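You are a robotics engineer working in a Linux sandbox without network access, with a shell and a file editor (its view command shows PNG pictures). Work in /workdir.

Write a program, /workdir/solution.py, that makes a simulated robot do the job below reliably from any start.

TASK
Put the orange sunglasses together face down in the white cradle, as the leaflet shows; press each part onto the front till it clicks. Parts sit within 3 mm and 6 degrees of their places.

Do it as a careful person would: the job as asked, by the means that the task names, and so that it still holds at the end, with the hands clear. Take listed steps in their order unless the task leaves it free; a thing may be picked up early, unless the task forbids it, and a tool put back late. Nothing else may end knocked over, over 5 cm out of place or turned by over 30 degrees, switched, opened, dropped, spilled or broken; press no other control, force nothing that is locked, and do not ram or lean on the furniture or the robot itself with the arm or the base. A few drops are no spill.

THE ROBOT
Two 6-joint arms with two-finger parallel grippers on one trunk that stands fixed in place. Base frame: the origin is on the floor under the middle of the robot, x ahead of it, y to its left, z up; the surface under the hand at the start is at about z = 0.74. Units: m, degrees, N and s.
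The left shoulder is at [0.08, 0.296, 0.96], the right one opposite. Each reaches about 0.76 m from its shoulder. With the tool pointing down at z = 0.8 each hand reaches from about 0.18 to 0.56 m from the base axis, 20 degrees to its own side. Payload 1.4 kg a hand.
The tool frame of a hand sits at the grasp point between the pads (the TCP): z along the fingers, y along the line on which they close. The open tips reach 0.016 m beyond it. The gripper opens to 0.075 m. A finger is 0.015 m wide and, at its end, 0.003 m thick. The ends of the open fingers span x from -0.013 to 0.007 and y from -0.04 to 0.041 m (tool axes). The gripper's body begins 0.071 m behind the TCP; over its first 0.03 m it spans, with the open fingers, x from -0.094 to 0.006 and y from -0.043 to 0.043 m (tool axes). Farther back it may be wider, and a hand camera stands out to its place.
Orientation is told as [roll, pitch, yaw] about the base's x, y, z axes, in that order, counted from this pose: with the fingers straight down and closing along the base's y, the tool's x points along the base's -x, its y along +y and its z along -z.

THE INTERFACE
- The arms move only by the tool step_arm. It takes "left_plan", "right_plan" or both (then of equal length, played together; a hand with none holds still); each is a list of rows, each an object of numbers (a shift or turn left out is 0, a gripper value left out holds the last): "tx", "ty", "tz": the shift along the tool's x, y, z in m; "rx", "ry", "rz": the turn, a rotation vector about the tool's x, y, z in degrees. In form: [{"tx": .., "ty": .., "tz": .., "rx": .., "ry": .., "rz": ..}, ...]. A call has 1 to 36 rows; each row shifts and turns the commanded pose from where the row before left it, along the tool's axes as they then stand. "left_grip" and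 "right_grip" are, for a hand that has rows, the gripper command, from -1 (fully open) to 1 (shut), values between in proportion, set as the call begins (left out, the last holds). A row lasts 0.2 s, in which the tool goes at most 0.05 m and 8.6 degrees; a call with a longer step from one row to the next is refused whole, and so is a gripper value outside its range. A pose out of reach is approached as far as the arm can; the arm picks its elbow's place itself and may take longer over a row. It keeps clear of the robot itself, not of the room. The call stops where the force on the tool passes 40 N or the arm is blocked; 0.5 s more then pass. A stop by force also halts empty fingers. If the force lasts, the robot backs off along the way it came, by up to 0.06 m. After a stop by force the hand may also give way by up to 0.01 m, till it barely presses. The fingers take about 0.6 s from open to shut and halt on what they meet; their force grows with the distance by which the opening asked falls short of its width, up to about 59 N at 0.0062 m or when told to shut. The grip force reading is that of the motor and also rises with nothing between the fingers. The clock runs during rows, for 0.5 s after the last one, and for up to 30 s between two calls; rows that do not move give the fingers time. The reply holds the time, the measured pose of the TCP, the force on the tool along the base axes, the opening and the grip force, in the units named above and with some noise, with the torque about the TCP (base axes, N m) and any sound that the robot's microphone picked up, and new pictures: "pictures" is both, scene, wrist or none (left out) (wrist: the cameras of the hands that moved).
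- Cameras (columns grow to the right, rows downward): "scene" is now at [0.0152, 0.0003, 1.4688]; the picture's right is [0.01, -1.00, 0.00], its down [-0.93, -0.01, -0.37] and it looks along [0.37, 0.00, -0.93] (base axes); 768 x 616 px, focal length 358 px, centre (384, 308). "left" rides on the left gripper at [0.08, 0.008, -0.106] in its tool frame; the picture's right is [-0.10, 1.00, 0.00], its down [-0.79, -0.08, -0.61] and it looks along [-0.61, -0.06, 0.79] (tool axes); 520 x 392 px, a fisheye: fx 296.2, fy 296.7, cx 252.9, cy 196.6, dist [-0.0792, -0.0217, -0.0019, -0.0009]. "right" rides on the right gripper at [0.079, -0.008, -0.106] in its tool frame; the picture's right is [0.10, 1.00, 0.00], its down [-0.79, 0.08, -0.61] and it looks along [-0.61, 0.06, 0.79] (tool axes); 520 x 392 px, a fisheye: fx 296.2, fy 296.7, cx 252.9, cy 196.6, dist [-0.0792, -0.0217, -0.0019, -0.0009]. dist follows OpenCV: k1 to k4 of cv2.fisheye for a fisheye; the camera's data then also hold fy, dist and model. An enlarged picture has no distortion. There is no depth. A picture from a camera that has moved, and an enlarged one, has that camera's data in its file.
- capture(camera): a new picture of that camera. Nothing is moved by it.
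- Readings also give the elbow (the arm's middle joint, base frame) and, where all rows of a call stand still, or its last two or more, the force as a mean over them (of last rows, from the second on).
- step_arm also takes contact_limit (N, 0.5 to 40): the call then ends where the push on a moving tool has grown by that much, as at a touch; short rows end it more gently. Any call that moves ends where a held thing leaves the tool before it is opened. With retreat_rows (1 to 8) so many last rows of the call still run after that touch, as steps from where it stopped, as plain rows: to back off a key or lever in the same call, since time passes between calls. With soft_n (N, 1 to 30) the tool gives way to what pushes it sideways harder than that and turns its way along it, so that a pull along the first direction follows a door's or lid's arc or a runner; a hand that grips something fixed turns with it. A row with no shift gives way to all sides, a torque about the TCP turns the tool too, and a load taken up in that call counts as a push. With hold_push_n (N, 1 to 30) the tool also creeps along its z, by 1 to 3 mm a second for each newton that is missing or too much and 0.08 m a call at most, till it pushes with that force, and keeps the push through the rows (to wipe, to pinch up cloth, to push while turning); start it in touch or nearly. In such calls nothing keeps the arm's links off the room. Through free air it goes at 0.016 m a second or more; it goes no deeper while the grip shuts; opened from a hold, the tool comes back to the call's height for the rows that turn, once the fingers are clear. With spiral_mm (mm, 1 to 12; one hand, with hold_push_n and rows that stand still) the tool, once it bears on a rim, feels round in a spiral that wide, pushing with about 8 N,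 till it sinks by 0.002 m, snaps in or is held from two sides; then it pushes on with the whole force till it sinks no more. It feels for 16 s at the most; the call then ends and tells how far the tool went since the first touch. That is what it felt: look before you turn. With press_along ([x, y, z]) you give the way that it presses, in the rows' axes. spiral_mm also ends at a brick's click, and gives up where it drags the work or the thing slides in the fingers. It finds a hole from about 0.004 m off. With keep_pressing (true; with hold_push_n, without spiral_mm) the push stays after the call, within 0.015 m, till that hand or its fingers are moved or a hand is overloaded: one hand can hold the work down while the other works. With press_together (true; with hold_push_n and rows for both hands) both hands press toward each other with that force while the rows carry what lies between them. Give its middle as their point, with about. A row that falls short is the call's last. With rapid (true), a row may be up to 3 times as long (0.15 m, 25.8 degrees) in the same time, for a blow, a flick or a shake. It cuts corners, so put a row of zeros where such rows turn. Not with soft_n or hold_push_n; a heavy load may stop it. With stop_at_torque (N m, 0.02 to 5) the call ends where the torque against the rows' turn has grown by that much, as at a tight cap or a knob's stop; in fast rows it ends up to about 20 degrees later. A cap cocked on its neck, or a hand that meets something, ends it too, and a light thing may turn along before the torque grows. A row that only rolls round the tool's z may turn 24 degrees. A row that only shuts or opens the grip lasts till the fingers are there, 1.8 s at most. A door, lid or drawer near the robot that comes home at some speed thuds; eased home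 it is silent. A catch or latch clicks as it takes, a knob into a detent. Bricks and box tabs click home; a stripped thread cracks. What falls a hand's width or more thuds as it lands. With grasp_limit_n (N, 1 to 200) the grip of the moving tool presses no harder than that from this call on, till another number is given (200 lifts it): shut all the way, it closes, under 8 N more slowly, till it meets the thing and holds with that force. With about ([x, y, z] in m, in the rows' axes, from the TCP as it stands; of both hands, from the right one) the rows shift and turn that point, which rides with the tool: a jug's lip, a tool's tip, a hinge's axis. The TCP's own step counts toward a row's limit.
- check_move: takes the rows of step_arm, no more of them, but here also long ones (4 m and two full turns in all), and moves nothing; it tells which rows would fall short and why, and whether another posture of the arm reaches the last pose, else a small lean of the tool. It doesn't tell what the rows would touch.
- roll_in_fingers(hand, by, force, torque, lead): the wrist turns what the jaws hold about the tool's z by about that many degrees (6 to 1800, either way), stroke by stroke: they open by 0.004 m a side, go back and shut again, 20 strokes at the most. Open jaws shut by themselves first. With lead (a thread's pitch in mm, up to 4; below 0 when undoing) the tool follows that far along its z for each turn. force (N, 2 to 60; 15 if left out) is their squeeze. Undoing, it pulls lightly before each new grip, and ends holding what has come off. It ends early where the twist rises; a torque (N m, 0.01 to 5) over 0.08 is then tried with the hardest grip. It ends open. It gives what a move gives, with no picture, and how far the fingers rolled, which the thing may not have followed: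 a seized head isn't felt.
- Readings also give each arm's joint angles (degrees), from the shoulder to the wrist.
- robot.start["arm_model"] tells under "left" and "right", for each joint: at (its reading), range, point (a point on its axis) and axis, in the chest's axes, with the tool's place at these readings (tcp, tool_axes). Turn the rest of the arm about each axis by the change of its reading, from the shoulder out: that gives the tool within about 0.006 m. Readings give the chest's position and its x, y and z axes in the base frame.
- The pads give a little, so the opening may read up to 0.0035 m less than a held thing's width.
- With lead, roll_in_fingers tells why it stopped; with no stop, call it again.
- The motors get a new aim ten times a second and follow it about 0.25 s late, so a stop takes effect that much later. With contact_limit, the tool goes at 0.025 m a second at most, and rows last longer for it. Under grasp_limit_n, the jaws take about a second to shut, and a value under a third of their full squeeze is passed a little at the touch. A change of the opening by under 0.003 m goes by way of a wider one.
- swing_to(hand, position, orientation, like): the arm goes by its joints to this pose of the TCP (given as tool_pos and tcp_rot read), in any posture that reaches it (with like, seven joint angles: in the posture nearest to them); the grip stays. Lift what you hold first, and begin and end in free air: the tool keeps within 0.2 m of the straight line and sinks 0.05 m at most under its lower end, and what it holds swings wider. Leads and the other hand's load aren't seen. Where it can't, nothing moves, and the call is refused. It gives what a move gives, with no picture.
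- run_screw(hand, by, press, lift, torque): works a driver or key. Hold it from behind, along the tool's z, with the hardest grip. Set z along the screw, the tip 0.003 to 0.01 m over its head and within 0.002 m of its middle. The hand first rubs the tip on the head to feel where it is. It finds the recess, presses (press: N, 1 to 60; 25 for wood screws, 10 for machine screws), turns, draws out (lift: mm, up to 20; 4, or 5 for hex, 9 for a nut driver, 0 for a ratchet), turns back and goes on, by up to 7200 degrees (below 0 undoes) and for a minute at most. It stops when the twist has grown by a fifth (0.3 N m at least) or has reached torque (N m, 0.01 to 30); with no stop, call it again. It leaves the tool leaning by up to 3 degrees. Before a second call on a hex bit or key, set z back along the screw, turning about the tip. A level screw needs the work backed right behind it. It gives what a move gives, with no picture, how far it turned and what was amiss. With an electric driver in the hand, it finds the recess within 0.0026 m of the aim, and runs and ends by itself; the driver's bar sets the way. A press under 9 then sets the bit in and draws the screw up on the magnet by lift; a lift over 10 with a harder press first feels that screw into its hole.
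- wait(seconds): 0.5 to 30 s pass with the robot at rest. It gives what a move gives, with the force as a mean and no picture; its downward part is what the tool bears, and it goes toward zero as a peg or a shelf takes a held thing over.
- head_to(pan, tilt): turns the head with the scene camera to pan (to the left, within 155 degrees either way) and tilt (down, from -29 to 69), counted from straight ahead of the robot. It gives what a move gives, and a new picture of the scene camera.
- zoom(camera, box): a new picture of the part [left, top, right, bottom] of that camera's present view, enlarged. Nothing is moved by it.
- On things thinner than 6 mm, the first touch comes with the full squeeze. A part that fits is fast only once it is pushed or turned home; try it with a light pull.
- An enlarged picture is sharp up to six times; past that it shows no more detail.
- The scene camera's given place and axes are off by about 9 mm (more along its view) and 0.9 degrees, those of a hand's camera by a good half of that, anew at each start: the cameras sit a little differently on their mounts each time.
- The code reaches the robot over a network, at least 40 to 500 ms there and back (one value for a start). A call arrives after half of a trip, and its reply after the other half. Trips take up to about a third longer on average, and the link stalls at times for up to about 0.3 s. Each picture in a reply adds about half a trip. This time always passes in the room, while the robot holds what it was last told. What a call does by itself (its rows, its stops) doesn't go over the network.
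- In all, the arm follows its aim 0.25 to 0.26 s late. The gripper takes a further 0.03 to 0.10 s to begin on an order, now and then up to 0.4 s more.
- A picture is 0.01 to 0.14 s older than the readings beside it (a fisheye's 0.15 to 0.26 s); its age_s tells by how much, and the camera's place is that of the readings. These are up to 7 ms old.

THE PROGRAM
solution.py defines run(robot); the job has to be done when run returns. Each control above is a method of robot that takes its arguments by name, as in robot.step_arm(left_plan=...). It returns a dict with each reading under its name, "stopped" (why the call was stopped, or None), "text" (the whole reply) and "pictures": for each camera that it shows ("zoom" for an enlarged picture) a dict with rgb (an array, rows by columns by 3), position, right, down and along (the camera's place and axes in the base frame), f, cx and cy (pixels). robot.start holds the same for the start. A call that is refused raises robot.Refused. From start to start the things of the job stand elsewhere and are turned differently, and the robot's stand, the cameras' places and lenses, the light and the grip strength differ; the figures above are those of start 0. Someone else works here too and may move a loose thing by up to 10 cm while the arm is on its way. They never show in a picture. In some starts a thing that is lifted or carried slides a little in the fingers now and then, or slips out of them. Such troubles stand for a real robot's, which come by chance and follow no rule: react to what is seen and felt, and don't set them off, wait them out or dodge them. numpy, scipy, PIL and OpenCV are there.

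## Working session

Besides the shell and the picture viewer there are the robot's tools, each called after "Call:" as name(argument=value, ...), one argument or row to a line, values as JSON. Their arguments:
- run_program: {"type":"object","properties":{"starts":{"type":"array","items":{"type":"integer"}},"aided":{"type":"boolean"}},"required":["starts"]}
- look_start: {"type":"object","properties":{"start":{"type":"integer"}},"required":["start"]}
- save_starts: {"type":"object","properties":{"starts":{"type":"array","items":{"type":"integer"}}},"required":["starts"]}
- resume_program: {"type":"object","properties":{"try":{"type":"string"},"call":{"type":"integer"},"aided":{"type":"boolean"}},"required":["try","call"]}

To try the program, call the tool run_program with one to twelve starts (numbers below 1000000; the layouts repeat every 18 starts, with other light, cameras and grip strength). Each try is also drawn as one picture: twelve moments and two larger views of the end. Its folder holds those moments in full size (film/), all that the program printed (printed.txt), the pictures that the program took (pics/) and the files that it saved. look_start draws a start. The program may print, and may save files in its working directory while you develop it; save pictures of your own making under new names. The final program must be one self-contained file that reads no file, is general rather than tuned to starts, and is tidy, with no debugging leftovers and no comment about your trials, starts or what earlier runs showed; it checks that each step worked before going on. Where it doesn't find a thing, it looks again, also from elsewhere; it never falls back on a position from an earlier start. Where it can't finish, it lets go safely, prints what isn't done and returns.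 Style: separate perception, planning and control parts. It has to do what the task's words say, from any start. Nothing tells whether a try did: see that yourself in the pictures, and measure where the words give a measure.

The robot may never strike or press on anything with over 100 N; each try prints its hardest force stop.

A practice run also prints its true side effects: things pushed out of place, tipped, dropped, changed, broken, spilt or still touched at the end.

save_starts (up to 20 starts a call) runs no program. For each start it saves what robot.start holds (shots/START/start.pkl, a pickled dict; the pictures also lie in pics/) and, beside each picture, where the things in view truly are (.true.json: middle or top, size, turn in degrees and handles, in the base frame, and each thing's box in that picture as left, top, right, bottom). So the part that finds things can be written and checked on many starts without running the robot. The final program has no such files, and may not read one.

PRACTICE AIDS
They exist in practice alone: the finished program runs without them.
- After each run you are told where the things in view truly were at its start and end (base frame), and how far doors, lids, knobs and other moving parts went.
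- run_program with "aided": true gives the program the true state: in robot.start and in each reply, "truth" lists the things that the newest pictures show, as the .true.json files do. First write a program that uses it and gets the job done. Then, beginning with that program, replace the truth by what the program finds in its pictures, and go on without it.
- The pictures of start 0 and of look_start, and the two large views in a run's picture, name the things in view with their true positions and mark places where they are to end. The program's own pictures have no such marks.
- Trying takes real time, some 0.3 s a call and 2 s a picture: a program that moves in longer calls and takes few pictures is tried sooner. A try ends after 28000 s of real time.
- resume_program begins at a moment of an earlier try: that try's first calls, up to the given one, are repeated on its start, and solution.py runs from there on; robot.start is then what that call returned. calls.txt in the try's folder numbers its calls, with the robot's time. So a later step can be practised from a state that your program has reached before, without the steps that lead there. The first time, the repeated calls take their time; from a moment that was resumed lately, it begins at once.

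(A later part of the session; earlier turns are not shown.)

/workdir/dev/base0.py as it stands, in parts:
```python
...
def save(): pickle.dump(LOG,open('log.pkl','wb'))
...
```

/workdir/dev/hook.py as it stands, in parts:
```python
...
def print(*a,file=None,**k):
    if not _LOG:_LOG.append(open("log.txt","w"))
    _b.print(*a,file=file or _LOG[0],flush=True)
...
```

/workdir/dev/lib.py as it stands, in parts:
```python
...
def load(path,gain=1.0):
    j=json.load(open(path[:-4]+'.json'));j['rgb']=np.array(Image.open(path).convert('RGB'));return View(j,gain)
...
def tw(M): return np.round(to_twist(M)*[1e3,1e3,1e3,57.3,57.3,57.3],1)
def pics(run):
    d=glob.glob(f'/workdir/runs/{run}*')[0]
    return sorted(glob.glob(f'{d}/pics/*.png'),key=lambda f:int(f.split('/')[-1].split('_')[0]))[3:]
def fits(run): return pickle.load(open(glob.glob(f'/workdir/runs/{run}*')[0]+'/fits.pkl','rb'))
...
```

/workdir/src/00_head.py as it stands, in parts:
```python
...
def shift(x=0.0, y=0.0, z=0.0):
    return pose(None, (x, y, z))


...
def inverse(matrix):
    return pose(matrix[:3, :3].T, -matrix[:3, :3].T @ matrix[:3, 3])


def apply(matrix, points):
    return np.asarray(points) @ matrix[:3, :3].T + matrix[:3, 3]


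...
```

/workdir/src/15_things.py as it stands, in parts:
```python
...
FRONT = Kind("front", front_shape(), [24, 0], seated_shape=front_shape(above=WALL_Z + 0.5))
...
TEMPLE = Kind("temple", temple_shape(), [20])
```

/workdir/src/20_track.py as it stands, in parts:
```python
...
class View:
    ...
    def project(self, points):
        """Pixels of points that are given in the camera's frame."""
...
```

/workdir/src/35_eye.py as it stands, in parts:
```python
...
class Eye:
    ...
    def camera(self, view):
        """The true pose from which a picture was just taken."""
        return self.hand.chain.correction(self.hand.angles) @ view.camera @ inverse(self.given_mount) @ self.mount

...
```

```bash
cd /workdir && cat src/50_hand.py src/60_job.py dev/hook.py dev/lib.py dev/fits.py dev/ed.py dev/show.sh
```

```text
# ======================================================================================
# Control: one arm with its gripper
# ======================================================================================

STILL = {"tz": 0.0}
SWING = np.array([1.4, 0, 0, 0, 1.4, 1.4])  # takes up the play and friction of the joints that a lift leaves alone


class Trouble(Exception):
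    """A step did not work out; the job looks again and retries."""


def row_between(start, end):
    step = inverse(start) @ end
    return dict(zip(("tx", "ty", "tz", "rx", "ry", "rz"),
                    map(float, np.r_[step[:3, 3], np.degrees(rotation_vector(step))])))


def rows_between(start, end, step):
    """Rows along a straight line, each at most step metres long."""
    twist = to_twist(inverse(start) @ end)
    count = int(max(np.linalg.norm(twist[:3]) / step, np.linalg.norm(twist[3:]) / (3 * step))) + 1
    places = [start @ from_twist(twist * part) for part in np.linspace(0, 1, count + 1)]
    return [row_between(a, b) for a, b in zip(places, places[1:])]


class Hand:
    """Moves one tool. Poses are true ones, as far as the chain's errors are known."""

    def __init__(self, robot, side):
        self.robot, self.side = robot, side
        self.chain = Chain(robot.start, side)
        self.reply = robot.start
        self.eye = Eye(robot, self)
        self.load = None
        self.clicks = 0

    def reading(self, name):
        return self.reply[f"{self.side}_{name}"]

    @property
    def angles(self):
        return np.array(self.reading("joint angles"))[JOINTS]

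    @property
    def read_tool(self):
        rotation = Rotation.from_euler("xyz", self.reading("tcp_rot"), degrees=True).as_matrix()
        return pose(rotation @ np.diag([-1.0, 1.0, -1.0]), self.reading("tool_pos"))

    @property
    def tool(self):
        return self.chain.correction(self.angles) @ self.read_tool

    def as_read(self, goal):
        return inverse(self.chain.correction(self.chain.solve(goal)[0])) @ goal

    def play(self, rows, opening=None, **options):
        """Runs rows till they end or the robot stops them; tells why it stopped."""
        if opening is not None:
            options[f"{self.side}_grip"] = float(np.clip(1 - 2 * opening / FULL_OPENING, -1, 1))
        for first in range(0, len(rows), 36):
            self.reply = self.robot.step_arm(**{f"{self.side}_plan": rows[first:first + 36]}, **options)
            self.clicks += sum(line.startswith("heard") and ("snap" in line or "click" in line)
                               for line in self.reply["text"].splitlines())
            if self.reply["stopped"]:
                break
        return self.reply["stopped"]

    def play_freely(self, rows, **options):
        stopped = self.play(rows, **options)
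        if stopped:
            raise Trouble(f"the {self.side} hand was stopped: {stopped}")

    def follow(self, route, opening=None):
        """Goes through postures."""
        tools = self.chain.forward(between(route, 3.5), as_read=True)[0]
        rows = [row for a, b in zip(tools, tools[1:]) for row in rows_between(a, b, 0.045)]
        self.play_freely(rows + [STILL] * 2, opening=opening)

    def glide(self, *goals, step=0.008):
        """Goes along straight lines."""
        places = [self.read_tool] + [self.as_read(goal) for goal in goals]
        self.play_freely([row for a, b in zip(places, places[1:]) for row in rows_between(a, b, step)] + [STILL] * 2)

    def swoop(self, aim, rise):
        """Comes down on a pose briskly and from the same side in every joint, so that friction repeats."""
        top = self.as_read(raised(aim, rise))
        angles = self.chain.solve(raised(aim, rise))[0]
        here, aside = self.chain.forward(np.vstack([angles, angles + SWING]), as_read=True)[0]
        aside = top @ inverse(here) @ aside
        over = raised(self.read_tool, max(0.0, top[2, 3] - self.read_tool[2, 3]))
        return self.play(rows_between(self.read_tool, over, 0.012) + rows_between(over, aside, 0.02) + [STILL]
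                         + rows_between(aside, top, 0.02) + [STILL]
                         + rows_between(top, self.as_read(aim), 0.004) + [STILL] * 2)

    def aim_for(self, goal, gain):
        """A pose that makes up for that part of the present miss of a goal."""
        return self.tool @ from_twist(gain * to_twist(inverse(self.tool) @ goal))

    def miss(self, goal, point=(0, 0, 0)):
        """How far a point of the tool lies beside where it would be at a goal."""
        return np.linalg.norm((apply(self.tool, point) - apply(goal, point))[:2])

    def settle(self, goal, rise=0.014, tolerance=0.001):
        """Comes down on a goal till the readings agree with it."""
        for gain in (1.0, 1.0, 0.7, 0.6):
            self.swoop(self.aim_for(goal, gain), rise)
            if self.miss(goal) < tolerance and abs(self.tool[2, 3] - goal[2, 3]) < 1.5 * tolerance:
                break

    def open_to(self, opening):
        self.play([STILL] * 4, opening=opening)

    def shut(self, force):
        self.play([STILL] * 8, opening=0.0, grasp_limit_n=force)
        return self.reading("opening")

    def press(self, force, rows=8, **options):
        """Pushes straight down."""
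        down = (-UP @ self.tool[:3, :3]).tolist()
        return self.play([STILL] * rows, hold_push_n=force, press_along=down, **options)

# ======================================================================================
# Control: the job
# ======================================================================================

ATTEMPTS = 1
GRIP_FORCE = 40
TOP, MOUTH = 0.026, 0.004


class Job:
    """Takes the leaflet's steps one by one, checking each."""

    def __init__(self, robot):
        self.hands = [Hand(robot, side) for side in ("left", "right")]
        self.parks = {hand: hand.chain.solve(shift(0.22, side * 0.5, 0.96) @ turn("z", -90) @ DOWN)[0][0]
                      for hand, side in zip(self.hands, SIDES)}
        self.scene = Scene(robot)
        self.work = None
        self.loose_temples = []
        self.busy = None  # the hand that is out over the table

    # ---- getting about

    def obstacles(self, but=None):
        """Points on the tall things."""
        temples = self.loose_temples + [self.work.place_of(seat) for kind, seat in self.work.fitted if kind is TEMPLE]
        clouds = [apply(place, TEMPLE.shape.points[::20]) for place in temples
                  if but is None or np.linalg.norm(place[:3, 3] - but[:3, 3]) > 0.03]
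        return np.vstack([leaflet_points(self.scene.leaflet), *clouds])

    def move(self, hand, angles, opening=None):
        boxes = hand_boxes(max(opening or 0, hand.reading("opening"))) + ([hand.load.box()] if hand.load else [])
        route = plan_route(hand.chain, hand.angles, angles, boxes, self.obstacles())
        if route is None:
            raise Trouble(f"the {hand.side} hand has no free way")
        hand.follow(route, opening)

    def park(self):
        if self.busy:
            self.move(self.busy, self.parks[self.busy])
            self.busy = None

    def travel(self, hand, goal, opening=None):
        if self.busy is not hand:
            self.park()
        self.busy = hand
        self.move(hand, hand.chain.solve(goal)[0][0], opening)

    def view_work(self, hand):
        viewpoint = plan_viewpoint(hand.chain, self.work.cradle[:3, 3], self.obstacles())
        if viewpoint is None:
            raise Trouble(f"the {hand.side} hand can't look at the cradle")
        self.travel(hand, viewpoint, FULL_OPENING)

    # ---- looking

    def prepare(self):
        """Clears the view, and learns where the cradle is and how the arms and cameras err."""
        for hand in self.hands:
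            hand.follow([hand.angles, self.parks[hand]])
        for hand in self.hands:
            sights = []
            for opening in (FULL_OPENING, 0.038, 0.012):
                hand.open_to(opening)
                sights.append(hand.eye.finger_sight())
            calibrated = hand.eye.calibrate(sights)
            note('calib', calibrated, tw(inverse(hand.eye.given_mount) @ hand.eye.mount))
        self.scene.look()
        self.work = Work(self.scene.find(CRADLE)[0])
        self.loose_temples = self.scene.find(TEMPLE, 2)
        note('cradle', pw(self.work.cradle))
        for hand in self.hands[::-1]:
            self.view_work(hand)
            hand.eye.balance_colours()
            for span, tilt in ((0.05, 0.06), (0.012, 0.03)):
                seen = hand.eye.locate_work(self.work, None, span, tilt)
            note('cradle', pw(seen), np.round(hand.chain.errors * np.r_[[57.3] * 6, 1e3, 1e3], 1))

    def find_loose(self, kind):
        """The poses of the parts of a kind that are not yet fitted."""
        def in_cradle(point):
            return np.all(np.abs(apply(inverse(self.work.cradle), point)[:2]) < [0.085, 0.05])

        self.park()
        self.scene.look()
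        count = sum(step.kind is kind for step in STEPS) - sum(fitted is kind for fitted, _ in self.work.fitted)
        found = self.scene.find(kind, count, in_cradle)
        if kind is TEMPLE:
            self.loose_temples = found
        note('found', [pw(place) for place in found])
        return sorted(found, key=lambda place: -place[1, 3])

    # ---- handling a part

    def pick(self, kind, transfer):
        hand, grip, place = transfer.hand, transfer.grip, transfer.source

        def locate(span, yaws=(0,)):
            expected = shift(*place[:2, 3], transfer.source[2, 3]) @ turn("z", yaw_of(place))
            seen = hand.eye.locate(kind, expected, span, yaws)
            if seen is None:
                raise Trouble(f"the {kind.name} is not where it was")
            note('seen', pw(seen), tw(inverse(seen @ grip.tool) @ hand.tool))
            return seen

        self.travel(hand, place @ grip.standoff, grip.opening)
        if kind is TEMPLE:
            place = locate(0.025)
            hand.settle(place @ grip.standoff, tolerance=0.0015)
            place = locate(0.006)
            hand.glide(place @ grip.tool)
            place = locate(0.006)
            hand.glide(place @ grip.tool)
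        else:
            place = locate(0.025, (-8, -4, 0, 4, 8))
            hand.settle(raised(place @ grip.tool, 0.014), tolerance=0.0015)
            place = locate(0.006)
            hand.swoop(place @ grip.tool, 0.028)
            if hand.miss(place @ grip.tool) > 0.0015 or abs((hand.tool - place @ grip.tool)[2, 3]) > 0.001:
                hand.settle(place @ grip.tool, 0.028)
        place = locate(0.004)
        tool = hand.tool
        width = hand.shut(GRIP_FORCE)
        if abs(width + 0.001 - grip.width) > 0.003:
            raise Trouble(f"the fingers missed the {kind.name}")
        load = hand.load = Load(kind, inverse(tool) @ place, grip, width)
        load.place = load.squared()
        hand.glide(raised(hand.tool, LIFT))
        self.loose_temples = [other for other in self.loose_temples
                              if kind is not TEMPLE or np.linalg.norm(other[:3, 3] - place[:3, 3]) > 0.04]
        fit = hand.eye.measure_load(load, (0.002, 0.002, 0.001, 0.015, 0.015, 0.003 if kind is TEMPLE else 0.05))
        note('held', width, round(fit.support, 2), tw(inverse(load.place) @ fit.place), tw(grip.tool @ fit.place))
        load.place = fit.place

    def check_load(self, hand):
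        """Makes sure that the part is still held, and follows it if it has slid."""
        load = hand.load
        if hand.reading("opening") < load.width - 0.002:
            hand.load = None
            raise Trouble(f"the {load.kind.name} slipped out")
        fit = hand.eye.measure_load(load, (0.003, 0.003, 0.003, 0.03, 0.03, 0.05))
        note('check', round(fit.support, 2), tw(inverse(load.place) @ fit.place))

    def align(self, hand, step):
        """Rehearses the way down to the seat in free air; gives the tool's aim and the seat's pose."""
        load = hand.load
        self.travel(hand, raised(self.work.place_of(step.seat) @ inverse(load.place), LIFT))
        self.check_load(hand)
        height, hits = step.hover, 0
        for look in range(7):
            cradle = hand.eye.locate_work(self.work, load)
            if cradle is None:
                raise Trouble("the cradle is not to be seen")
            target = cradle @ self.work.play @ step.seat
            goal = raised(target @ inverse(load.place), height)
            miss = hand.miss(goal, load.place[:3, 3]) if look else 1.0
            note('hover', hand.eye.before, tw(inverse(target) @ hand.tool @ load.place))
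            aim = raised(hand.aim_for(goal, 1.0 if miss > 0.001 else 0.6), -height)
            if miss < 0.0006 and height == step.depth + MOUTH:
                break
            if miss < 0.0012:
                height = step.depth + MOUTH
            hand.swoop(raised(aim, height), TOP - height)
        note('elbow', hand.angles[2])
        return aim, target

    def insert(self, hand, step, aim, target):
        """Lowers the load into its seat, presses it home if the grip allows that, and lets go."""
        load = hand.load
        off = lambda: tw(inverse(target) @ hand.tool @ load.place)
        height = 0.0003 if step.kind in (FRONT, LENS) else step.depth - 0.003
        hand.swoop(raised(aim, height), TOP - height)
        note('down', off(), hand.reading('ft_force'))
        if step.kind not in (FRONT, LENS):
            near = apply(target, load.kind.shape.points[load.kind.shape.points[:, 2] < .015])
            hand.eye.enlarge(near, .015)
            for force in (5, 12, 18):
                hand.press(force)
                note('press', force, off(), hand.reading('ft_force'), hand.clicks)
                if hand.clicks or step.kind is TEMPLE and off()[2] > 5.5:
                    break
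            if not hand.clicks:
                hand.eye.enlarge(near, .015)
                hand.press(18, spiral_mm=4)
                note('spiral', off(), hand.reply['text'].split('first touch')[-1][:30], hand.reply['stopped'][28:70], hand.clicks)
            hand.eye.enlarge(near, .015)
        hand.open_to(load.width + (0.02 if step.kind is TEMPLE else 0.007))
        hand.load = None
        hand.glide(target @ load.grip.standoff if step.kind is TEMPLE else raised(hand.tool, LIFT))

    def press_home(self, hand, step, target, grip):
        """Presses on the middle of a part with the shut fingertips."""
        top = step.kind.shape.points[:, 2].max() / MM + 0.6
        touch = target @ Grip(grip.heading, grip.lean, -5, top, 0, 0).tool
        hand.open_to(0.0)
        hand.settle(raised(touch, 0.006), tolerance=0.0015)
        for force in (5, 10, 16):
            hand.press(force)
            note('finger', force, tw(inverse(touch) @ hand.tool), hand.reading('ft_force'), hand.clicks)
            if hand.clicks:
                break
        hand.glide(raised(hand.tool, LIFT))

    def attempt(self, step):
        sources = self.find_loose(step.kind)
        if not sources:
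            raise Trouble(f"no {step.kind.name} is to be seen")
        transfer = plan_transfer(self.hands, step.kind, sources[0], self.work.place_of(step.seat),
                                 self.obstacles(sources[0]))
        if transfer is None:
            raise Trouble(f"the {step.kind.name} is out of reach")
        hand = transfer.hand
        note('==', step.name, hand.side, 'lean', transfer.grip.lean)
        self.pick(step.kind, transfer)
        aim, target = self.align(hand, step)
        hand.clicks = 0
        self.insert(hand, step, aim, target)
        if step.kind in (LENS, PAD, BAR) and not hand.clicks:
            self.press_home(hand, step, target, transfer.grip)
        if step.kind is TEMPLE: self.work.fitted.append((step.kind, step.seat))
        self.view_work(hand)
        lies = hand.eye.inspect(self.work, step.kind, step.seat)
        if step.kind is FRONT:
            self.work.play = shift(*lies[:2, 3]) @ turn("z", yaw_of(lies))
        if step.kind is not TEMPLE: self.work.fitted.append((step.kind, step.seat))

    def do(self):
        self.prepare()
        for step in STEPS:
            self.attempt(step)
        self.park()


def run(robot):
    Job(robot).do()

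# ---------------------------------------------------------------- development only
import pickle as _pk, time as _tm, traceback as _tb
from PIL import Image as _Im
_FITS=[];_N=[0];_T0=[0]
def tw(M): return np.round(to_twist(M)*[1e3,1e3,1e3,57.3,57.3,57.3],1)
def pw(M): return f"({M[0,3]*1e3:.1f},{M[1,3]*1e3:.1f},{M[2,3]*1e3:.1f} yaw {yaw_of(M):.1f} tilt {tilt_of(M):.1f})"
class _Proxy:
    def __init__(s,r): s._r=r;s.start=r.start;s.Refused=r.Refused;s.truth=r.start.get('truth');s.log=open('trace.txt','w')
    def __getattr__(s,n):
        f=getattr(s._r,n)
        def g(**k):
            r=f(**k);_N[0]+=1
            for c,p in (r.get('pictures') or {}).items(): p['tag']=f'p{_T0[0]}';_T0[0]+=1
            if r.get('truth'): s.truth=r['truth']
            if n not in('zoom','capture','head_to'):
                sd='left' if 'left_plan' in k else 'right'
                extra=[l for l in r['text'].split('\n') if not l.startswith(('left_','right_','time_s','chest','head','truth','left joints','right joints'))]
                print(_N[0],n,sd,{a:(len(b) if a.endswith('plan') else np.round(b,2).tolist()) for a,b in k.items()},'t',r['time_s'],r.get(sd+'_tool_pos'),r.get(sd+'_ft_force'),r.get(sd+'_opening'),r.get(sd+'_grip_force'),r['stopped'],extra,file=s.log,flush=True)
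            return r
        return g
_vi=View.__init__
def _vinit(s,p,*a): _vi(s,p,*a);s.gain=a[0] if a else 1.0;s.tag=p.get('tag','000')
View.__init__=_vinit
_refine=refine;_acquire=acquire;_depth=[0]
def _record(sights,fit,prior,slack):
    ims=[]
    for v in {id(x[1]):x[1] for x in sights}.values():
        im=np.clip(v.rgb,0,255).astype(np.uint8).copy()
        for sh,vv,h in sights:
            if vv is v:
                px,_=v.project_edges(*sh.contour_points(fit.place,sh.contour(v,fit.place,h)))
                for u in px: cv2.circle(im,tuple(np.round(u*8).astype(int)),6,(0,255,255),-1,cv2.LINE_AA,3)
        cv2.putText(im,f'{len(_FITS)} {v.tag} {fit.support:.2f} {fit.count} {np.round(getattr(fit,"swells",np.zeros(1))*1e3,2)}',(4,24),0,.8,(255,255,0),2);ims.append(im)
    w=sum(i.shape[1] for i in ims);out=np.zeros((max(i.shape[0] for i in ims),w,3),np.uint8);x=0
    for i in ims: out[:i.shape[0],x:x+i.shape[1]]=i;x+=i.shape[1]
    _Im.fromarray(out).save(f'fit_{len(_FITS):03d}.jpg',quality=88)
    _FITS.append(dict(tags=[x[1].tag for x in sights],tones=[x[0].tone for x in sights],gain=[x[1].gain for x in sights],place=fit.place,prior=prior,slack=slack,swells=getattr(fit,"swells",None),support=fit.support,count=fit.count,hidden=[None if x[2] is None else np.packbits(x[2]>0) for x in sights]))
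def refine(sights,place,prior,slack,*a,**k):
    f=_refine(sights,place,prior,slack,*a,**k)
    if not _depth[0]:_record(sights,f,prior,slack)
    return f
def acquire(sights,place,span,yaws,slack,*a,**k):
    _depth[0]+=1
    try: f=_acquire(sights,place,span,yaws,slack,*a,**k)
    finally:_depth[0]-=1
    _record(sights,f,place,slack);return f
_run=run
def run(robot):
    try: _run(_Proxy(robot))
    except Exception: print(_tb.format_exc());_b.print(_tb.format_exc()[-200:])
    finally: _pk.dump(_FITS,open('fits.pkl','wb'))
    if robot.start.get('truth'):
        for t in robot.head_to(pan=0,tilt=57)['truth']:
            if t['name'] in('frame front','sun lens','nose pad','brow bar','temple arm'): print('END',t['name'],t['centre'],t['yaw'],t['tilt'])
import builtins as _b
_LOG=[]
def print(*a,file=None,**k):
    if not _LOG:_LOG.append(open("log.txt","w"))
    _b.print(*a,file=file or _LOG[0],flush=True)
def note(*a):
    if a[0] is None: a[1].swells=a[2];return
    print(f'[{_N[0]} f{len(_FITS)-1} p{_T0[0]-1}]',*a)
import sys,pickle,json,glob,os
for f in sorted(glob.glob('/workdir/src/[0-8]*.py')): exec(compile(open(f).read(),f,'exec'))
from PIL import Image
sys.path.insert(0,'/workdir/dev');from sheet import sheet
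def flat(c,yaw): return shift(*c)@turn('z',yaw)
def load(path,gain=1.0):
    j=json.load(open(path[:-4]+'.json'));j['rgb']=np.array(Image.open(path).convert('RGB'));return View(j,gain)
def overlay(view,shape,place,hidden=None,im=None,col=(0,255,255),up=1):
    if im is None: im=cv2.resize(np.clip(view.rgb,0,255).astype(np.uint8),None,fx=up,fy=up,interpolation=cv2.INTER_CUBIC)
    ch=shape.contour(view,place,hidden);px,_=view.project_edges(*shape.contour_points(place,ch))
    for u in (px+.5)*up-.5: cv2.circle(im,tuple(np.round(u*8).astype(int)),5,col,-1,cv2.LINE_AA,3)
    return im
def truth(s): return json.load(open(glob.glob(f'/workdir/shots/{s}/pics/*scene.true.json')[0]))['things']
def start(s): return pickle.load(open(f'/workdir/shots/{s}/start.pkl','rb'))
def tw(M): return np.round(to_twist(M)*[1e3,1e3,1e3,57.3,57.3,57.3],1)
def pics(run):
    d=glob.glob(f'/workdir/runs/{run}*')[0]
    return sorted(glob.glob(f'{d}/pics/*.png'),key=lambda f:int(f.split('/')[-1].split('_')[0]))[3:]
def fits(run): return pickle.load(open(glob.glob(f'/workdir/runs/{run}*')[0]+'/fits.pkl','rb'))
def mask_of(f,i,v): return None if f['hidden'][i] is None else np.unpackbits(f['hidden'][i])[:v.size[0]*v.size[1]].reshape(v.size[::-1])
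def note(*a):
    if a[0] is None: a[1].swells=a[2]
import sys,glob
from PIL import Image
d=glob.glob(f'/workdir/runs/{sys.argv[1]}*')[0];h=int(sys.argv[2]);W=1560
ims=[Image.open(f'{d}/fit_{int(a):03d}.jpg' if a.isdigit() else sorted(glob.glob(f'{d}/pics/*.png'),key=lambda f:int(f.split('/')[-1].split('_')[0]))[3:][int(a[1:])]).convert('RGB') for a in sys.argv[3:]]
ims=[i.resize((i.width*h//i.height,h),Image.LANCZOS) for i in ims]
x=y=0;pos=[]
for i in ims:
    if x+i.width>W:x=0;y+=h
    pos.append((x,y));x+=i.width
o=Image.new('RGB',(max(p[0]+i.width for p,i in zip(pos,ims)),y+h))
for p,i in zip(pos,ims):o.paste(i,p)
o.save('/workdir/pics/t1.png')
def sub(f,a,b,n=1):
    f=f if '/' in f else [g for g in __import__('glob').glob('/workdir/src/*.py') if f in g][0]
    s=open(f).read();assert s.count(a)>=1,(f,a[:80]);open(f,'w').write(s.replace(a,b) if n==0 else s.replace(a,b,n))
def block(f,start,end,new):
    """replaces from the text start up to (not including) the text end"""
    f=f if '/' in f else [g for g in __import__('glob').glob('/workdir/src/*.py') if f in g][0]
    s=open(f).read();i=s.index(start);j=len(s) if end is None else s.index(end,i+1);open(f,'w').write(s[:i]+new+s[j:])
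#!/bin/bash
# show.sh RUN_start pattern
sed -e 's/  */ /g; s/\[ /[/g; s/ \]/]/g' /workdir/runs/$1/log.txt | grep -E "${2:-.}" | cut -c1-${3:-170}
```

```bash
cd /workdir && ls runs | tr '\n' ' ' && dev/show.sh 017_start2 | tail -60 && tail -5 runs/017_start2/trace.txt | cut -c1-500
```

```text
002_start1 003_start0 004_start0 005_start0 006_start0 007_start0 008_start0 009_start0 009_start1 009_start10 009_start11 009_start2 009_start3 009_start4 009_start5 009_start6 009_start7 009_start8 009_start9 010_start0 011_start0 012_start0 013_start0 014_start0 014_start4 015_start0 016_start0 017_start0 017_start2 017_start4 017_start5 [182 f104 p80] seen (456.1,-312.6,737.1 yaw 176.0 tilt 0.4) [-4.6 -0.3 -12.9 -0.1 -0.2 0.2]
[184 f105 p81] seen (456.0,-312.9,737.0 yaw 176.0 tilt 0.4) [-0.1 0.3 0.5 0. 0.1 -0.4]
[187 f106 p82] held 0.0082 1.0 [-0.5 -0. 0.8 0. 0.2 -0.] [-0.2 -0. 1.2 0. 0.3 -0.]
[189 f107 p83] check 1.0 [-0.1 -0. -0.1 0. 0.1 0.]
[190 f109 p84] hover [1.1 0.4 -1.2 -0.1 0.2 -0.3] [1.6 -3.1 34.5 0.3 -0.5 0.]
[192 f111 p85] hover [-0. -0.3 -0.5 -0. 0.2 -0.1] [0.6 0.9 16.1 -0. -0.2 -0.2]
[194 f113 p86] hover [0.3 0.3 -0.6 -0.2 0.1 -0.2] [0.1 -1.5 12.2 0.1 -0. 0.4]
[196 f115 p87] hover [0.1 -0. -0.1 -0.2 0.2 -0.1] [-0.9 1.6 7.7 0.3 0.1 0.]
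[198 f117 p88] hover [0. -0.1 -0.2 -0.1 0.1 -0.1] [0.7 -1. 12.1 -0.5 -0.2 -0.3]
[200 f119 p89] hover [-0.2 0.2 0.6 -0.1 0.1 -0.] [-0.3 -0.2 5.7 0.1 0.2 0.2]
[200 f119 p89] elbow 55.5
[201 f119 p89] down [0.2 -0.8 4.5 -0. 0. -0.2] [0.0, 1.4, 5.6]
[203 f119 p90] press 5 [-0.1 -0.8 4.2 -0. 0. -0.2] [-1.9, -0.4, 7.3] 0
[204 f119 p90] press 12 [-0.8 -1.3 2.8 0.1 0.2 -0.1] [-7.0, -3.9, 10.8] 0
[205 f119 p90] press 18 [-1.5 -0.8 1. -0. 0.6 -0.1] [-0.9, -1.0, 20.4] 0
[207 f119 p91] spiral [-0. 1.7 -3.7 1.1 4.7 0.9] : [0.0007, -0.0028, -0.0063]
c ): it sank and bears again, or is held fro 1
[212 f123 p93] play 0.85 [0.6 -0.6 0. 0. -0. 0.]
[213 f124 p94] part 0.64 [0.8 2.1 1. 9.7 -2.2 0.6]
[217 f126 p97] found ['(537.6,-165.9,760.0 yaw -105.5 tilt 0.0)', '(533.1,-226.6,760.0 yaw -97.5 tilt 0.0)']
[217 f126 p97] == left temple right lean 30
[219 f127 p98] seen (541.8,-165.8,758.9 yaw -103.4 tilt 0.4) [1.1 -2.7 -84.6 1.8 0.8 1.2]
[222 f128 p99] seen (540.4,-167.1,759.1 yaw -100.3 tilt 0.3) [-1.6 3.2 -85.8 1.1 -0.3 3.]
[224 f129 p100] seen (538.6,-166.0,760.1 yaw -99.3 tilt 0.2) [0.4 -0.5 1.4 0.6 -0.3 0.7]
[226 f130 p101] seen (538.3,-165.8,760.2 yaw -98.7 tilt 0.2) [-4.6 2. 1.7 0.1 -0.6 1.]
[229 f131 p102] held 0.0043 1.0 [0.2 1.5 2.2 -0. -0.1 0.] [0.2 -4.1 1.4 -0.6 -0.1 0.]
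[231 f132 p103] check 1.0 [-0.2 0.1 -0.1 0.1 0.1 -0.]
[232 f134 p104] hover [-0.8 3.2 0.3 0.5 -0.2 -0.5] [-0.8 -5.2 32.8 -0.4 0.9 1.3]
[234 f136 p105] hover [-0.1 1.4 -0.4 0.3 -0.2 -0.2] [3.4 0.5 15.1 0.2 -0.7 -1.1]
[236 f138 p106] hover [-0.3 1.3 0.3 0.3 -0.1 -0.2] [1.4 -2.2 11.4 -0.3 -0.5 0.1]
[238 f140 p107] hover [-0. 0.7 0. 0.3 -0.2 -0.3] [-0.4 0.5 13.7 -0.1 0.3 -0.1]
[240 f142 p108] hover [-0.1 0.5 -0.1 0.3 -0.1 -0.1] [-0.6 0.7 12.7 0.1 0. -0.3]
[242 f144 p109] hover [-0.2 0.2 -0.1 0.2 -0.1 -0.2] [-0.2 0.4 12.2 0. 0. 0.2]
[242 f144 p109] elbow 53.8
[243 f144 p109] down [0.2 0.1 10.2 0.1 -0.2 0.3] [1.5, 2.1, 8.2]
[245 f144 p110] press 5 [-0.9 2. 10.2 0.5 0. 0.3] [2.3, 3.4, 9.0] 0
Traceback (most recent call last):
 File "solution.py", line 1478, in run
 try: _run(_Proxy(robot))
 ~~~~^^^^^^^^^^^^^^^
 File "solution.py", line 1428, in run
 Job(robot).do()
 ~~~~~~~~~~~~~^^
 File "solution.py", line 1423, in do
 self.attempt(step)
 ~~~~~~~~~~~~^^^^^^
 File "solution.py", line 1410, in attempt
 self.insert(hand, step, aim, target)
 ~~~~~~~~~~~^^^^^^^^^^^^^^^^^^^^^^^^^
 File "solution.py", line 1378, in insert
 note('spiral', off(), hand.reply['text'].split('first touch')[-1][:30], hand.reply['stopped'][28:70], hand.clicks)
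 ~~~~~~~~~~~~~~~~~~~~~^^^^^^^
TypeError: 'NoneType' object is not subscriptable
END frame front [0.46, 0.001, 0.77] -89.0 1
END sun lens [0.458, -0.034, 0.768] -88.0 1
END sun lens [0.457, 0.035, 0.767] -89.0 1
END nose pad [0.462, 0.001, 0.774] -89.0 1
END brow bar [0.483, 0.001, 0.774] 91.0 1
END temple arm [0.466, 0.069, 0.845] -91.0 3
END temple arm [0.529, -0.214, 0.82] -97.0 0
239 step_arm right {'right_plan': 12} t 537.5 [0.4701, 0.0709, 0.873] [2.6, 2.2, 0.4] 0.0043 32.8 None []
241 step_arm right {'right_plan': 12} t 541.4 [0.47, 0.0706, 0.8726] [2.9, 3.0, 1.4] 0.0043 33.3 None []
243 step_arm right {'right_plan': 14} t 545.7 [0.4696, 0.0705, 0.8705] [1.5, 2.1, 8.2] 0.0043 32.3 None []
245 step_arm right {'right_plan': 8, 'hold_push_n': 5, 'press_along': [0.51, 0.0, 0.86]} t 548.5 [0.4709, 0.0713, 0.8705] [2.3, 3.4, 9.0] 0.0043 32.9 None []
247 step_arm right {'right_plan': 8, 'hold_push_n': 18, 'press_along': [0.52, 0.0, 0.85], 'spiral_mm': 4} t 565.9 [0.4669, 0.0739, 0.8683] [-2.0, -5.4, 7.5] 0.0043 33.5 None ['the right tool went since the first touch: [-0.0004, -0.0003, -0.0008]']
```

View /workdir/pics/t1.png

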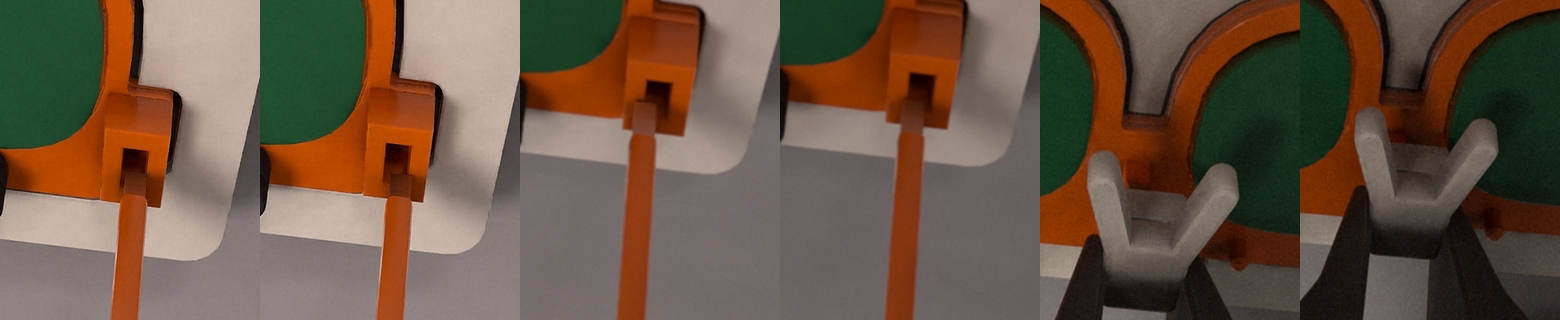

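```bash
cd /workdir && python3 dev/fits.py 017_start2 390 126 127 128 129 130 131 132 p110 && grep -E "^(21[89]|22[0-9]) " runs/017_start2/trace.txt | cut -c1-200
```

```text
218 step_arm right {'right_plan': 27, 'right_grip': 0.18} t 500.0 [0.4982, -0.1476, 0.9158] [-3.1, -1.5, 0.3] 0.0308 0.1 None []
220 step_arm right {'right_plan': 12} t 503.8 [0.5008, -0.1468, 0.9181] [2.5, 1.8, 0.9] 0.0308 0.1 None []
221 step_arm right {'right_plan': 12} t 507.0 [0.4998, -0.1449, 0.9187] [0.9, 0.3, 1.3] 0.0308 0.1 None []
223 step_arm right {'right_plan': 13} t 510.8 [0.54, -0.1551, 0.8436] [-3.7, -0.4, 1.3] 0.0308 0.0 None []
225 step_arm right {'right_plan': 3} t 512.8 [0.5445, -0.1532, 0.846] [-5.4, -1.4, 0.1] 0.0308 0.2 None []
227 step_arm right {'right_plan': 8, 'grasp_limit_n': 40, 'right_grip': 1.0} t 516.4 [0.5427, -0.1537, 0.8449] [-5.0, -2.4, -0.4] 0.0043 33.5 None []
228 step_arm right {'right_plan': 6} t 518.4 [0.5428, -0.1545, 0.8688] [-0.5, -0.2, -1.9] 0.0043 32.9 None []
```

View /workdir/pics/t1.png

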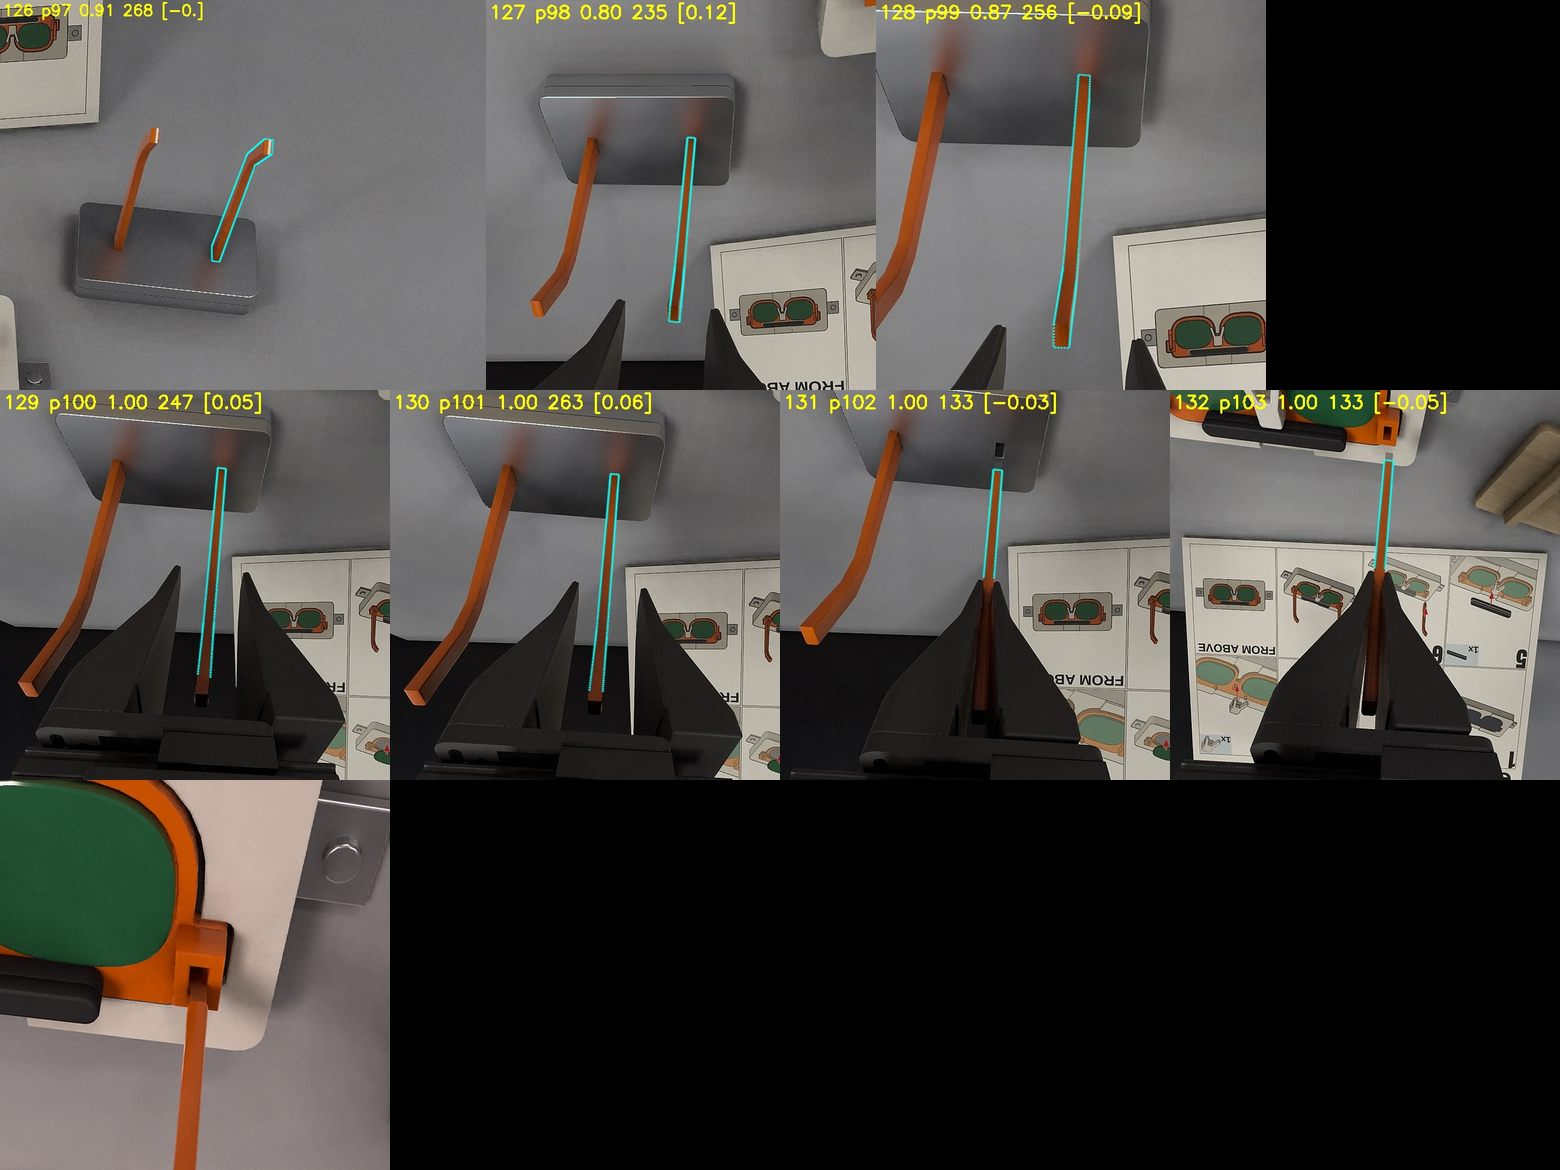

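```bash
cd /workdir && cat > dev/t4.py <<'E'
exec(open('/workdir/dev/lib.py').read())
run='017_start2';P=pics(run);F=fits(run)
v=load(P[110],F[132]['gain'][0]); v0=load(P[103]); v1=load(P[109])
held=v0.camera@F[132]['place']   # in read base frame at p103
# relative pose camera(capture) is rigid with tool: use tool reading from the picture's camera position only
import json
print(json.load(open(P[110][:-4]+'.json')), json.load(open(P[109][:-4]+'.json')))
print(F[144]['tags'],F[144]['tones'])
cr=v1.camera@F[144]['place']
place=inverse(v.camera)@cr
print(tw(inverse(cr)@v.camera))
im=cv2.resize(np.clip(v.rgb,0,255).astype(np.uint8),None,fx=2,fy=2,interpolation=cv2.INTER_CUBIC)
play=shift(.0006,-.0006,0)
def dots(pts,pl,col):
    for u in (v.project(apply(pl,pts))+.5)*2-.5: cv2.circle(im,tuple(np.round(u*8).astype(int)),6,col,-1,cv2.LINE_AA,3)
dots(FRONT.shape.points,place@play,(0,255,255))
Image.fromarray(im[300:900,300:900]).resize((1200,1200),Image.LANCZOS).save('pics/t1.png')
E
python3 dev/t4.py
```

```text
{'position': [0.3464, 0.0582, 0.9207], 'right': [-0.0982, 0.9951, -0.0111], 'down': [0.3614, 0.046, 0.9313], 'along': [0.9272, 0.0875, -0.3642], 'f': 863.9, 'cx': 273.3, 'cy': 736.2, 'age_s': 0.224} {'position': [0.3465, 0.0585, 0.9227], 'right': [-0.0955, 0.9954, -0.0084], 'down': [0.3651, 0.0429, 0.93], 'along': [0.9261, 0.0857, -0.3674], 'f': 296.2, 'cx': 252.9, 'cy': 196.6, 'fy': 296.7, 'dist': [-0.0792, -0.0217, -0.0019, -0.0009], 'model': 'fisheye', 'age_s': 0.212}
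['p109', 'p109'] ['white', 'orange']
[ -65.3 -105.1  154.2   10.1 -148.4 -101. ]
```

View /workdir/pics/t1.png

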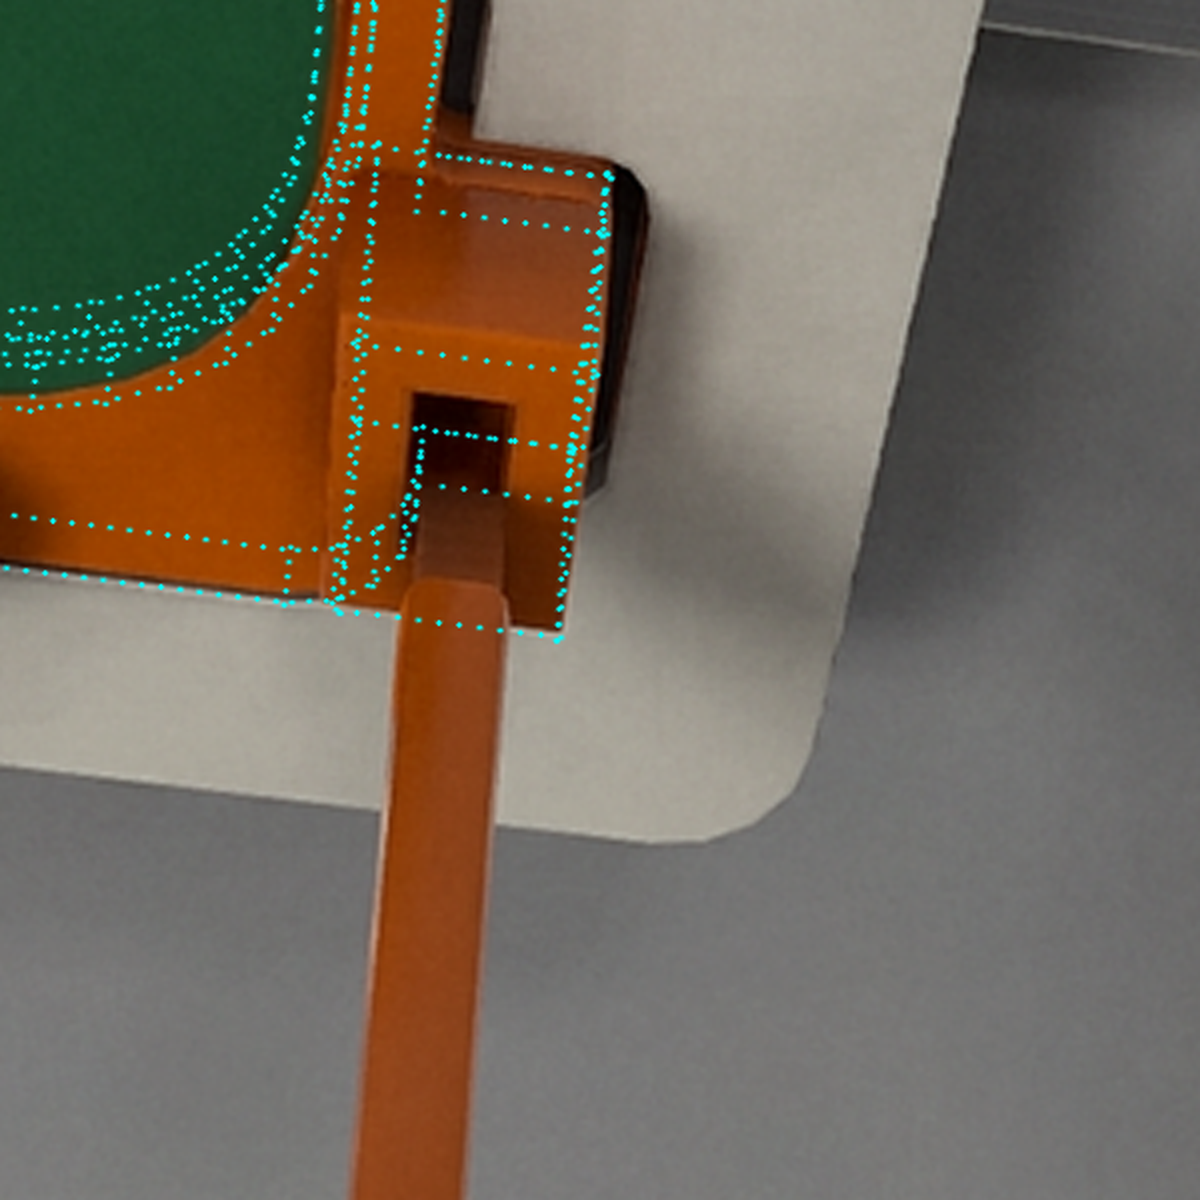

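```bash
cd /workdir && cat > dev/t4.py <<'E'
exec(open('/workdir/dev/lib.py').read())
run='017_start2';P=pics(run);F=fits(run)
out=[]
for k in (102,103,104,106,109,110,111):
    v=load(P[k],F[132]['gain'][0]);pl=F[132]['place']
    U=10 if v.fisheye is not None else 4
    c=v.project(apply(pl,[0,0,0.]));h=390/2/U
    M=np.array([[U,0,-(c[0]-h)*U],[0,U,-(c[1]-h)*U]])
    im=cv2.warpAffine(np.clip(v.rgb*1.2,0,255).astype(np.uint8),M,(390,390),flags=cv2.INTER_CUBIC)
    for u in (v.project(apply(pl,TEMPLE.shape.points))-c+h)*U: cv2.circle(im,tuple(np.round(u*8).astype(int)),8,(0,255,255),-1,cv2.LINE_AA,3)
    cv2.putText(im,f'p{k}',(4,24),0,.8,(255,255,0),2);out.append(im)
out.append(out[0]*0)
Image.fromarray(np.vstack([np.hstack(out[:4]),np.hstack(out[4:])])).save('pics/t1.png')
E
python3 dev/t4.py
```

```text
(no output)
```

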